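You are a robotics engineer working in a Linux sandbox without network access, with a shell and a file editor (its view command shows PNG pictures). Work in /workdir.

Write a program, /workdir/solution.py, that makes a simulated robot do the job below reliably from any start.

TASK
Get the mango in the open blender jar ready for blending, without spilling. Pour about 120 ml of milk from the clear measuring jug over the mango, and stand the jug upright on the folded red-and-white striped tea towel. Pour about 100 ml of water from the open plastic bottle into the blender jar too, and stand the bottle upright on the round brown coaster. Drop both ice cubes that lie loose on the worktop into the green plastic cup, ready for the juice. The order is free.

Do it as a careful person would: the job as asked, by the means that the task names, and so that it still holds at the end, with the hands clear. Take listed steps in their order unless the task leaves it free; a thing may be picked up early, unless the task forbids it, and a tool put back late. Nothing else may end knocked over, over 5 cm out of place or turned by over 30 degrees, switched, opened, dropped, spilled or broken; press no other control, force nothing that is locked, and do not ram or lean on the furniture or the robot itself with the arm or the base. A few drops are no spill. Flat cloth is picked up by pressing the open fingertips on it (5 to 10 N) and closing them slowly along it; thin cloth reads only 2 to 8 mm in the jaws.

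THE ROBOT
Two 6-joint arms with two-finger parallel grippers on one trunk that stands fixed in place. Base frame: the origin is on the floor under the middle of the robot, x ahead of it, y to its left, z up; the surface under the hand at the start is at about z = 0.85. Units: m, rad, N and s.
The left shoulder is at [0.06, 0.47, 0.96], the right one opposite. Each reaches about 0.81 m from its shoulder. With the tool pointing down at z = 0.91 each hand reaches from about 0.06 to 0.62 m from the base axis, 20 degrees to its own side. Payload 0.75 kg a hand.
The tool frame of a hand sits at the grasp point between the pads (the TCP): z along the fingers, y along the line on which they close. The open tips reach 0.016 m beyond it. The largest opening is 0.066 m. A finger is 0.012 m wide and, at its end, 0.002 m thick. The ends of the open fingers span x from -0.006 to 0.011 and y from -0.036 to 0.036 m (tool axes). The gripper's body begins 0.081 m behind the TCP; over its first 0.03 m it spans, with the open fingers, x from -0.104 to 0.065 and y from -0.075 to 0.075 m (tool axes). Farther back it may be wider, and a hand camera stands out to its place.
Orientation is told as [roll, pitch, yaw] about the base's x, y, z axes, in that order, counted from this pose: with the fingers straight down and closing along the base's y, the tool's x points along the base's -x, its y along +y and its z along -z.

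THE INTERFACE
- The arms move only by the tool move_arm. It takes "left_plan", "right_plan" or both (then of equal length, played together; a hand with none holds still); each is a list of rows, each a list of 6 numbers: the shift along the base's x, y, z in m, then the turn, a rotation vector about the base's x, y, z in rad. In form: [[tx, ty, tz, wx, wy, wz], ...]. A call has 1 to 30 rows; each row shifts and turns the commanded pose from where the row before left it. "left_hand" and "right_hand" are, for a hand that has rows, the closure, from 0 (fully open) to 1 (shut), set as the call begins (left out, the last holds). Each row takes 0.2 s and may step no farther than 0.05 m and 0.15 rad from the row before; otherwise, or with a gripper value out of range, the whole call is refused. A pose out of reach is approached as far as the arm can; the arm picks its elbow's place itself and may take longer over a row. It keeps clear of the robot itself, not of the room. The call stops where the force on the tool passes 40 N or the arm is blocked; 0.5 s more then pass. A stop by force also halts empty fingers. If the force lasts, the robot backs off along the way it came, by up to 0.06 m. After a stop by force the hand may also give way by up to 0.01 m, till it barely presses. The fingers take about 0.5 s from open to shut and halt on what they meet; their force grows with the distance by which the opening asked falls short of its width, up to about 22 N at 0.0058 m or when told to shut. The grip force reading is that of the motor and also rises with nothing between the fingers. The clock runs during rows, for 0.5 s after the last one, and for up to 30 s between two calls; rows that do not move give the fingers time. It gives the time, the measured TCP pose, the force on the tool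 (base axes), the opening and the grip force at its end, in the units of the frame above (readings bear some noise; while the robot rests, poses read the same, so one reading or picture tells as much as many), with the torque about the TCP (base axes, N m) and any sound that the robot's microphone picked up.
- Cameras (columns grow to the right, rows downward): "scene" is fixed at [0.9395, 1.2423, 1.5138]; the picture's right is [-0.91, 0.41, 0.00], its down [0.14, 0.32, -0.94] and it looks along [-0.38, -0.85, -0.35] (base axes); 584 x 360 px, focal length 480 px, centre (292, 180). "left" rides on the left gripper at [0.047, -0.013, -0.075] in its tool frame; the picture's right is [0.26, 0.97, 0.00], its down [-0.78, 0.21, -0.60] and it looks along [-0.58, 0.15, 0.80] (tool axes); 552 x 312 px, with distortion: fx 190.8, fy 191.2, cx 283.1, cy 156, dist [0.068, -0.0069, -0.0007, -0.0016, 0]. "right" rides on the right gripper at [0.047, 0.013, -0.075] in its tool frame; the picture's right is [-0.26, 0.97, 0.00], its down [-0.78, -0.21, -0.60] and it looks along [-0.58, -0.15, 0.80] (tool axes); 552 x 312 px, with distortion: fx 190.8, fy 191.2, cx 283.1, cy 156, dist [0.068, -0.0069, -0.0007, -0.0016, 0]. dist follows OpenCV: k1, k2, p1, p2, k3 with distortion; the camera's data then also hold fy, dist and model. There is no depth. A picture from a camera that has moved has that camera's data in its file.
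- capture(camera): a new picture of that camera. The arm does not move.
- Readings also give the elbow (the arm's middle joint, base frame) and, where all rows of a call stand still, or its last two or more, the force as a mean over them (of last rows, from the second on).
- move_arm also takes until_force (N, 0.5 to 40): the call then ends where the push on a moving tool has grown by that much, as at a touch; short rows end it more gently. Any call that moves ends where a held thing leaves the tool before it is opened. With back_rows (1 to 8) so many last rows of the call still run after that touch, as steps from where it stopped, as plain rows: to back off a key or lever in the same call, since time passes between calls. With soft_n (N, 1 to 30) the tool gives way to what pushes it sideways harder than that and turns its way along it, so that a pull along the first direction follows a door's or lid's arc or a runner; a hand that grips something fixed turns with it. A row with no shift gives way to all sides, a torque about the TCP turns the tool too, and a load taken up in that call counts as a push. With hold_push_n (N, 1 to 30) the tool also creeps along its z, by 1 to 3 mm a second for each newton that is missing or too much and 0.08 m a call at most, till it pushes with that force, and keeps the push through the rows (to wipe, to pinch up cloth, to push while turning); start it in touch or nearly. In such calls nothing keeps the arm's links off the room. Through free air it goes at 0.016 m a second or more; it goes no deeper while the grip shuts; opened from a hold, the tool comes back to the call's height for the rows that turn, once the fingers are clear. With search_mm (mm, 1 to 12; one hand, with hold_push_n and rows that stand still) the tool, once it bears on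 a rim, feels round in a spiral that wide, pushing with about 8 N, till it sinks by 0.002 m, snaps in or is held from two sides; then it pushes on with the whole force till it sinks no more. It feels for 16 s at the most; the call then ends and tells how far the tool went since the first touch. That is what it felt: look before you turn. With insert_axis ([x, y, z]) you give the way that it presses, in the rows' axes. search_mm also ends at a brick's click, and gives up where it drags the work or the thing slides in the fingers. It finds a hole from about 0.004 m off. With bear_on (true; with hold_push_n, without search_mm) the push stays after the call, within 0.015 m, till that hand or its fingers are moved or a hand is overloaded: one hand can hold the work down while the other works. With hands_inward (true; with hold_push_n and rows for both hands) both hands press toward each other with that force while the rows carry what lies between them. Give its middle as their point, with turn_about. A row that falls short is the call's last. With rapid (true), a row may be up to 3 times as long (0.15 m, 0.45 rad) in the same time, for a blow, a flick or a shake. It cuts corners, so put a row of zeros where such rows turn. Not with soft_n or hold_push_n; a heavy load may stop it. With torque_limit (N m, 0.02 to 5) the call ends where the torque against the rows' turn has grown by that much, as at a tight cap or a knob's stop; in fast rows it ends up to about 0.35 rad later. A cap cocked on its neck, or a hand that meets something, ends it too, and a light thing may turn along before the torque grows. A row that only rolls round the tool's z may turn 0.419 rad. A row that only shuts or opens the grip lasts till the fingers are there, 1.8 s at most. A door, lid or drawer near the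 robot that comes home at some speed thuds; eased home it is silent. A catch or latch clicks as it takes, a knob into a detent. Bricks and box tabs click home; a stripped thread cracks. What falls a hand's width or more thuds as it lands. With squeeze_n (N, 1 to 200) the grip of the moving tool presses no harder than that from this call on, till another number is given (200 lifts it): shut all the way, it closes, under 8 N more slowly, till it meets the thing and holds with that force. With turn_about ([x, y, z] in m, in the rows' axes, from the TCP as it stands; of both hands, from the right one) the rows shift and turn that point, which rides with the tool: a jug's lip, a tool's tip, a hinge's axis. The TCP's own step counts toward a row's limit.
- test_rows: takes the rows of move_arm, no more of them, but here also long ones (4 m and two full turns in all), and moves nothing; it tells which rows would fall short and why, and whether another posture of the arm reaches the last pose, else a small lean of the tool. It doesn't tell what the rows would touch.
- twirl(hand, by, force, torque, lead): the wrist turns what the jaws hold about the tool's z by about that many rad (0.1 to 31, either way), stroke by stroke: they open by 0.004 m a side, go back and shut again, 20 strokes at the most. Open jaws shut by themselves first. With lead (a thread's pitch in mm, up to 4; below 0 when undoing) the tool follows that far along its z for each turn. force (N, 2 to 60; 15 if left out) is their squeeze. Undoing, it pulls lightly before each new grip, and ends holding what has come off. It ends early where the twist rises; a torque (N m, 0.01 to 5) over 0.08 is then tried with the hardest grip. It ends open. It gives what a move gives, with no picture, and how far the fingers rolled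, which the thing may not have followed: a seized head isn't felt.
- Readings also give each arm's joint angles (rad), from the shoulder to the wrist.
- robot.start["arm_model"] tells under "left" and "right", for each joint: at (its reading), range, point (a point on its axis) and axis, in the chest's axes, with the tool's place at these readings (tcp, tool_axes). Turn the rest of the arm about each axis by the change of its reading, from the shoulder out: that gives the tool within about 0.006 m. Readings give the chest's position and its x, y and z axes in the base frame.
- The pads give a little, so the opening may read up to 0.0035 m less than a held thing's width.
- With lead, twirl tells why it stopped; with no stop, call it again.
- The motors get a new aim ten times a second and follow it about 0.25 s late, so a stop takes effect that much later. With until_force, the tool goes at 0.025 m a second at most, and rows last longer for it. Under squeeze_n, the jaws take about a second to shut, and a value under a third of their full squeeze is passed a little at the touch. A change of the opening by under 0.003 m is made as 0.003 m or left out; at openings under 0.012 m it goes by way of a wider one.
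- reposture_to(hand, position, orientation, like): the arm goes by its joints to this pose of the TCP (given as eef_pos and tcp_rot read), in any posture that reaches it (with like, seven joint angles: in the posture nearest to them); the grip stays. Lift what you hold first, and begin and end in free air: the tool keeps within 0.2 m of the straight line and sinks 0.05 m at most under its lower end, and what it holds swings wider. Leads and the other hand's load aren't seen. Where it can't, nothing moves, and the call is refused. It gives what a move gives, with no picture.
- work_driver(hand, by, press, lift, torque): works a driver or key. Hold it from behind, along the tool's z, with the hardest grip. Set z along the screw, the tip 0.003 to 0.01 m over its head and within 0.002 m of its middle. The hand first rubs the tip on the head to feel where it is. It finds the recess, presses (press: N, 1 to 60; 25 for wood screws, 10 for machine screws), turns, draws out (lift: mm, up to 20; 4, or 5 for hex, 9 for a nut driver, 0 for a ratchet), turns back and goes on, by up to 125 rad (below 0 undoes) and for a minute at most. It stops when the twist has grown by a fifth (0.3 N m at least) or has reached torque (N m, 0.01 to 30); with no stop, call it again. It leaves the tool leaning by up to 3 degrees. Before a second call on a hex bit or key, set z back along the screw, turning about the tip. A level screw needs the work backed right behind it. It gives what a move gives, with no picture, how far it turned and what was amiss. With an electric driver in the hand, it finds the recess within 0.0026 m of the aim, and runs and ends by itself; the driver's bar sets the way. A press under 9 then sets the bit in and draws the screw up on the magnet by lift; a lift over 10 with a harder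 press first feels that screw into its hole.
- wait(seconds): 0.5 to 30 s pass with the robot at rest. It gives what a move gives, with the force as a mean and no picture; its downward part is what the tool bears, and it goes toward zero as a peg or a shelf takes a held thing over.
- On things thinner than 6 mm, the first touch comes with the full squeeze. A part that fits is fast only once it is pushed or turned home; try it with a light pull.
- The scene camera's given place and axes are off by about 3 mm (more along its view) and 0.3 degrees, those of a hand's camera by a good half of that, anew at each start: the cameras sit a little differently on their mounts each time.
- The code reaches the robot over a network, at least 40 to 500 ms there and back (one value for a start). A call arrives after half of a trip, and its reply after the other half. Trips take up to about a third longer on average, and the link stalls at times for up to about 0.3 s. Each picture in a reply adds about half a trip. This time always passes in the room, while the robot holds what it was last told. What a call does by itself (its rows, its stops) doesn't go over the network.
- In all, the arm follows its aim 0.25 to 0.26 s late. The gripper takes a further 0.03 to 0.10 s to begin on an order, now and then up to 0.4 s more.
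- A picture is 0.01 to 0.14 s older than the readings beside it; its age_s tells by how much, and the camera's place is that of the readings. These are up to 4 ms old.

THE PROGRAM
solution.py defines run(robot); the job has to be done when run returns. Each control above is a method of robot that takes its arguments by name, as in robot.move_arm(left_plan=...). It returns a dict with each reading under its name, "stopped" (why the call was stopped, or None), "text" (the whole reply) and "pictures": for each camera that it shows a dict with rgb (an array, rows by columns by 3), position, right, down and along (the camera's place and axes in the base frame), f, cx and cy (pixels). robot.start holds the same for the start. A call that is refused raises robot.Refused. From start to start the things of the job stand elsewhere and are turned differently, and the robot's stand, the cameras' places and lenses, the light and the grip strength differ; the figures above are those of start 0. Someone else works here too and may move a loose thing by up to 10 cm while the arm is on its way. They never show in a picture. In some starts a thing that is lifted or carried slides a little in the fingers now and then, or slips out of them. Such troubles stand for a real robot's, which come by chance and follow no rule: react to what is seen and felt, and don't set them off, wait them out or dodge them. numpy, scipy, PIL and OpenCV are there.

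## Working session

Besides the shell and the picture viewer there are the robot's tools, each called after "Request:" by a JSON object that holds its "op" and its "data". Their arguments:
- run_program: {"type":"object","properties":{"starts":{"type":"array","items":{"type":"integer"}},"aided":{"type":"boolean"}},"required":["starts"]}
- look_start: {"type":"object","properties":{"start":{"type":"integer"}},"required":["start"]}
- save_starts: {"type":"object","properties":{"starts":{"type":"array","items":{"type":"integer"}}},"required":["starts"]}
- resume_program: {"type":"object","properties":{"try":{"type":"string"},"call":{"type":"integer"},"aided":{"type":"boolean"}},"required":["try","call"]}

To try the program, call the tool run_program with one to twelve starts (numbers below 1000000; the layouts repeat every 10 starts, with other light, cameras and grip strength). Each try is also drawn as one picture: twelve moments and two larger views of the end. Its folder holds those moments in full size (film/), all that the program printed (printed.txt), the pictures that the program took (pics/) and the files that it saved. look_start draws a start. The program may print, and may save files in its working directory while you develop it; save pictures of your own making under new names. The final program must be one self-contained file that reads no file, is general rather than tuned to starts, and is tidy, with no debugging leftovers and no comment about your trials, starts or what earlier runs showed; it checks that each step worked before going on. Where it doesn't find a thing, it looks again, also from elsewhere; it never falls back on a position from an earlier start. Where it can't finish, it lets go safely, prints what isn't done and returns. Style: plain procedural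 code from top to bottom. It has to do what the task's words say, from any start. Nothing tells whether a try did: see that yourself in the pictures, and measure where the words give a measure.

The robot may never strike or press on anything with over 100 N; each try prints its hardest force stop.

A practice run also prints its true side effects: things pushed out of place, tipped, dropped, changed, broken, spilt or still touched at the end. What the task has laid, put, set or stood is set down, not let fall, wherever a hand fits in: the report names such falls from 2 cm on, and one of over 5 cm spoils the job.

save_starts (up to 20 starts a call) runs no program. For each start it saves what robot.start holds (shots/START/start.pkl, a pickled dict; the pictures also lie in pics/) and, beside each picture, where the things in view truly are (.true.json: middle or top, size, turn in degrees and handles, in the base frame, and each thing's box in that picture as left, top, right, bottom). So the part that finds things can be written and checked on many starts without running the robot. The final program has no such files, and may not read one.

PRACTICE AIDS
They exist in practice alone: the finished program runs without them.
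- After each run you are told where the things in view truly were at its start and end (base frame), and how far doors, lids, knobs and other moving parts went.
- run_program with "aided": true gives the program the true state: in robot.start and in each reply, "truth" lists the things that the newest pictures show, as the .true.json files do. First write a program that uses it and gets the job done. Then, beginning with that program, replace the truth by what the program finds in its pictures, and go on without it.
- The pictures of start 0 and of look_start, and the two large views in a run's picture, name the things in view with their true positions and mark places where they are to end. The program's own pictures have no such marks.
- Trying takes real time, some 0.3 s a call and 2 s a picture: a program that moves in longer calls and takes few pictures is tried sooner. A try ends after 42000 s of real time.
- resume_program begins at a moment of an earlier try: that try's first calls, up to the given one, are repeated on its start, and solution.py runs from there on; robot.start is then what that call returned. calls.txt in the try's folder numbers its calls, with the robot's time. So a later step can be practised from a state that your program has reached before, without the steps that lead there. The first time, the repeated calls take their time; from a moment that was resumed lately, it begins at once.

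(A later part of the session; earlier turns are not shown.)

View /tmp/q1.png

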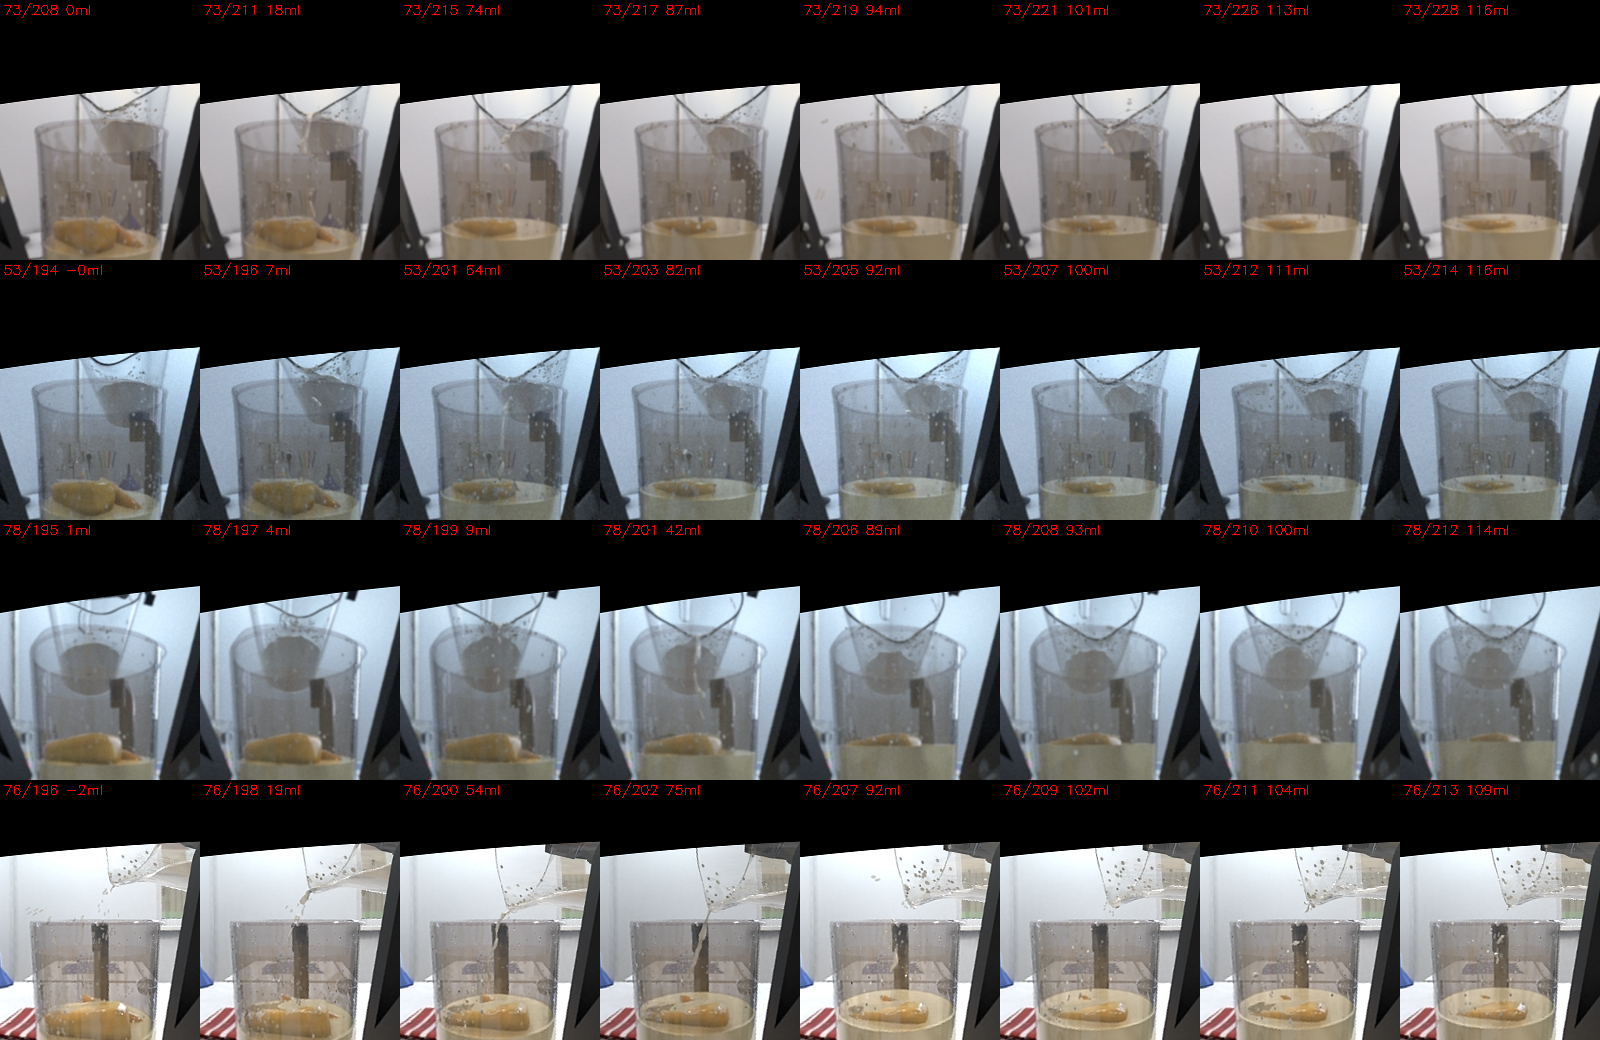

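```bash
cd /workdir && md5sum solution.py && python3 -m py_compile solution.py && echo compiled; grep -nE 'open\(|pickle|truth|imread|imwrite|\.load\(|TODO|debug|trial|start [0-9]|run [0-9]' solution.py; echo "--prints"; grep -n ' print(' solution.py; echo "--non-routine output in last run"; cat runs/041_start*/printed.txt | grep -vcE '^(Poured|Done)'
```

```text
e887bda25031c5864dc5359f3f8079b9  solution.py
compiled
--prints
1433:            print(f"Trouble: {trouble}.")
1448:        print(f"Poured {job['poured']:.0f} ml of {job['liquid']}.")
1460:    print("Not done: " + "; ".join(undone) + "." if undone else "Done.")
--non-routine output in last run
0
```

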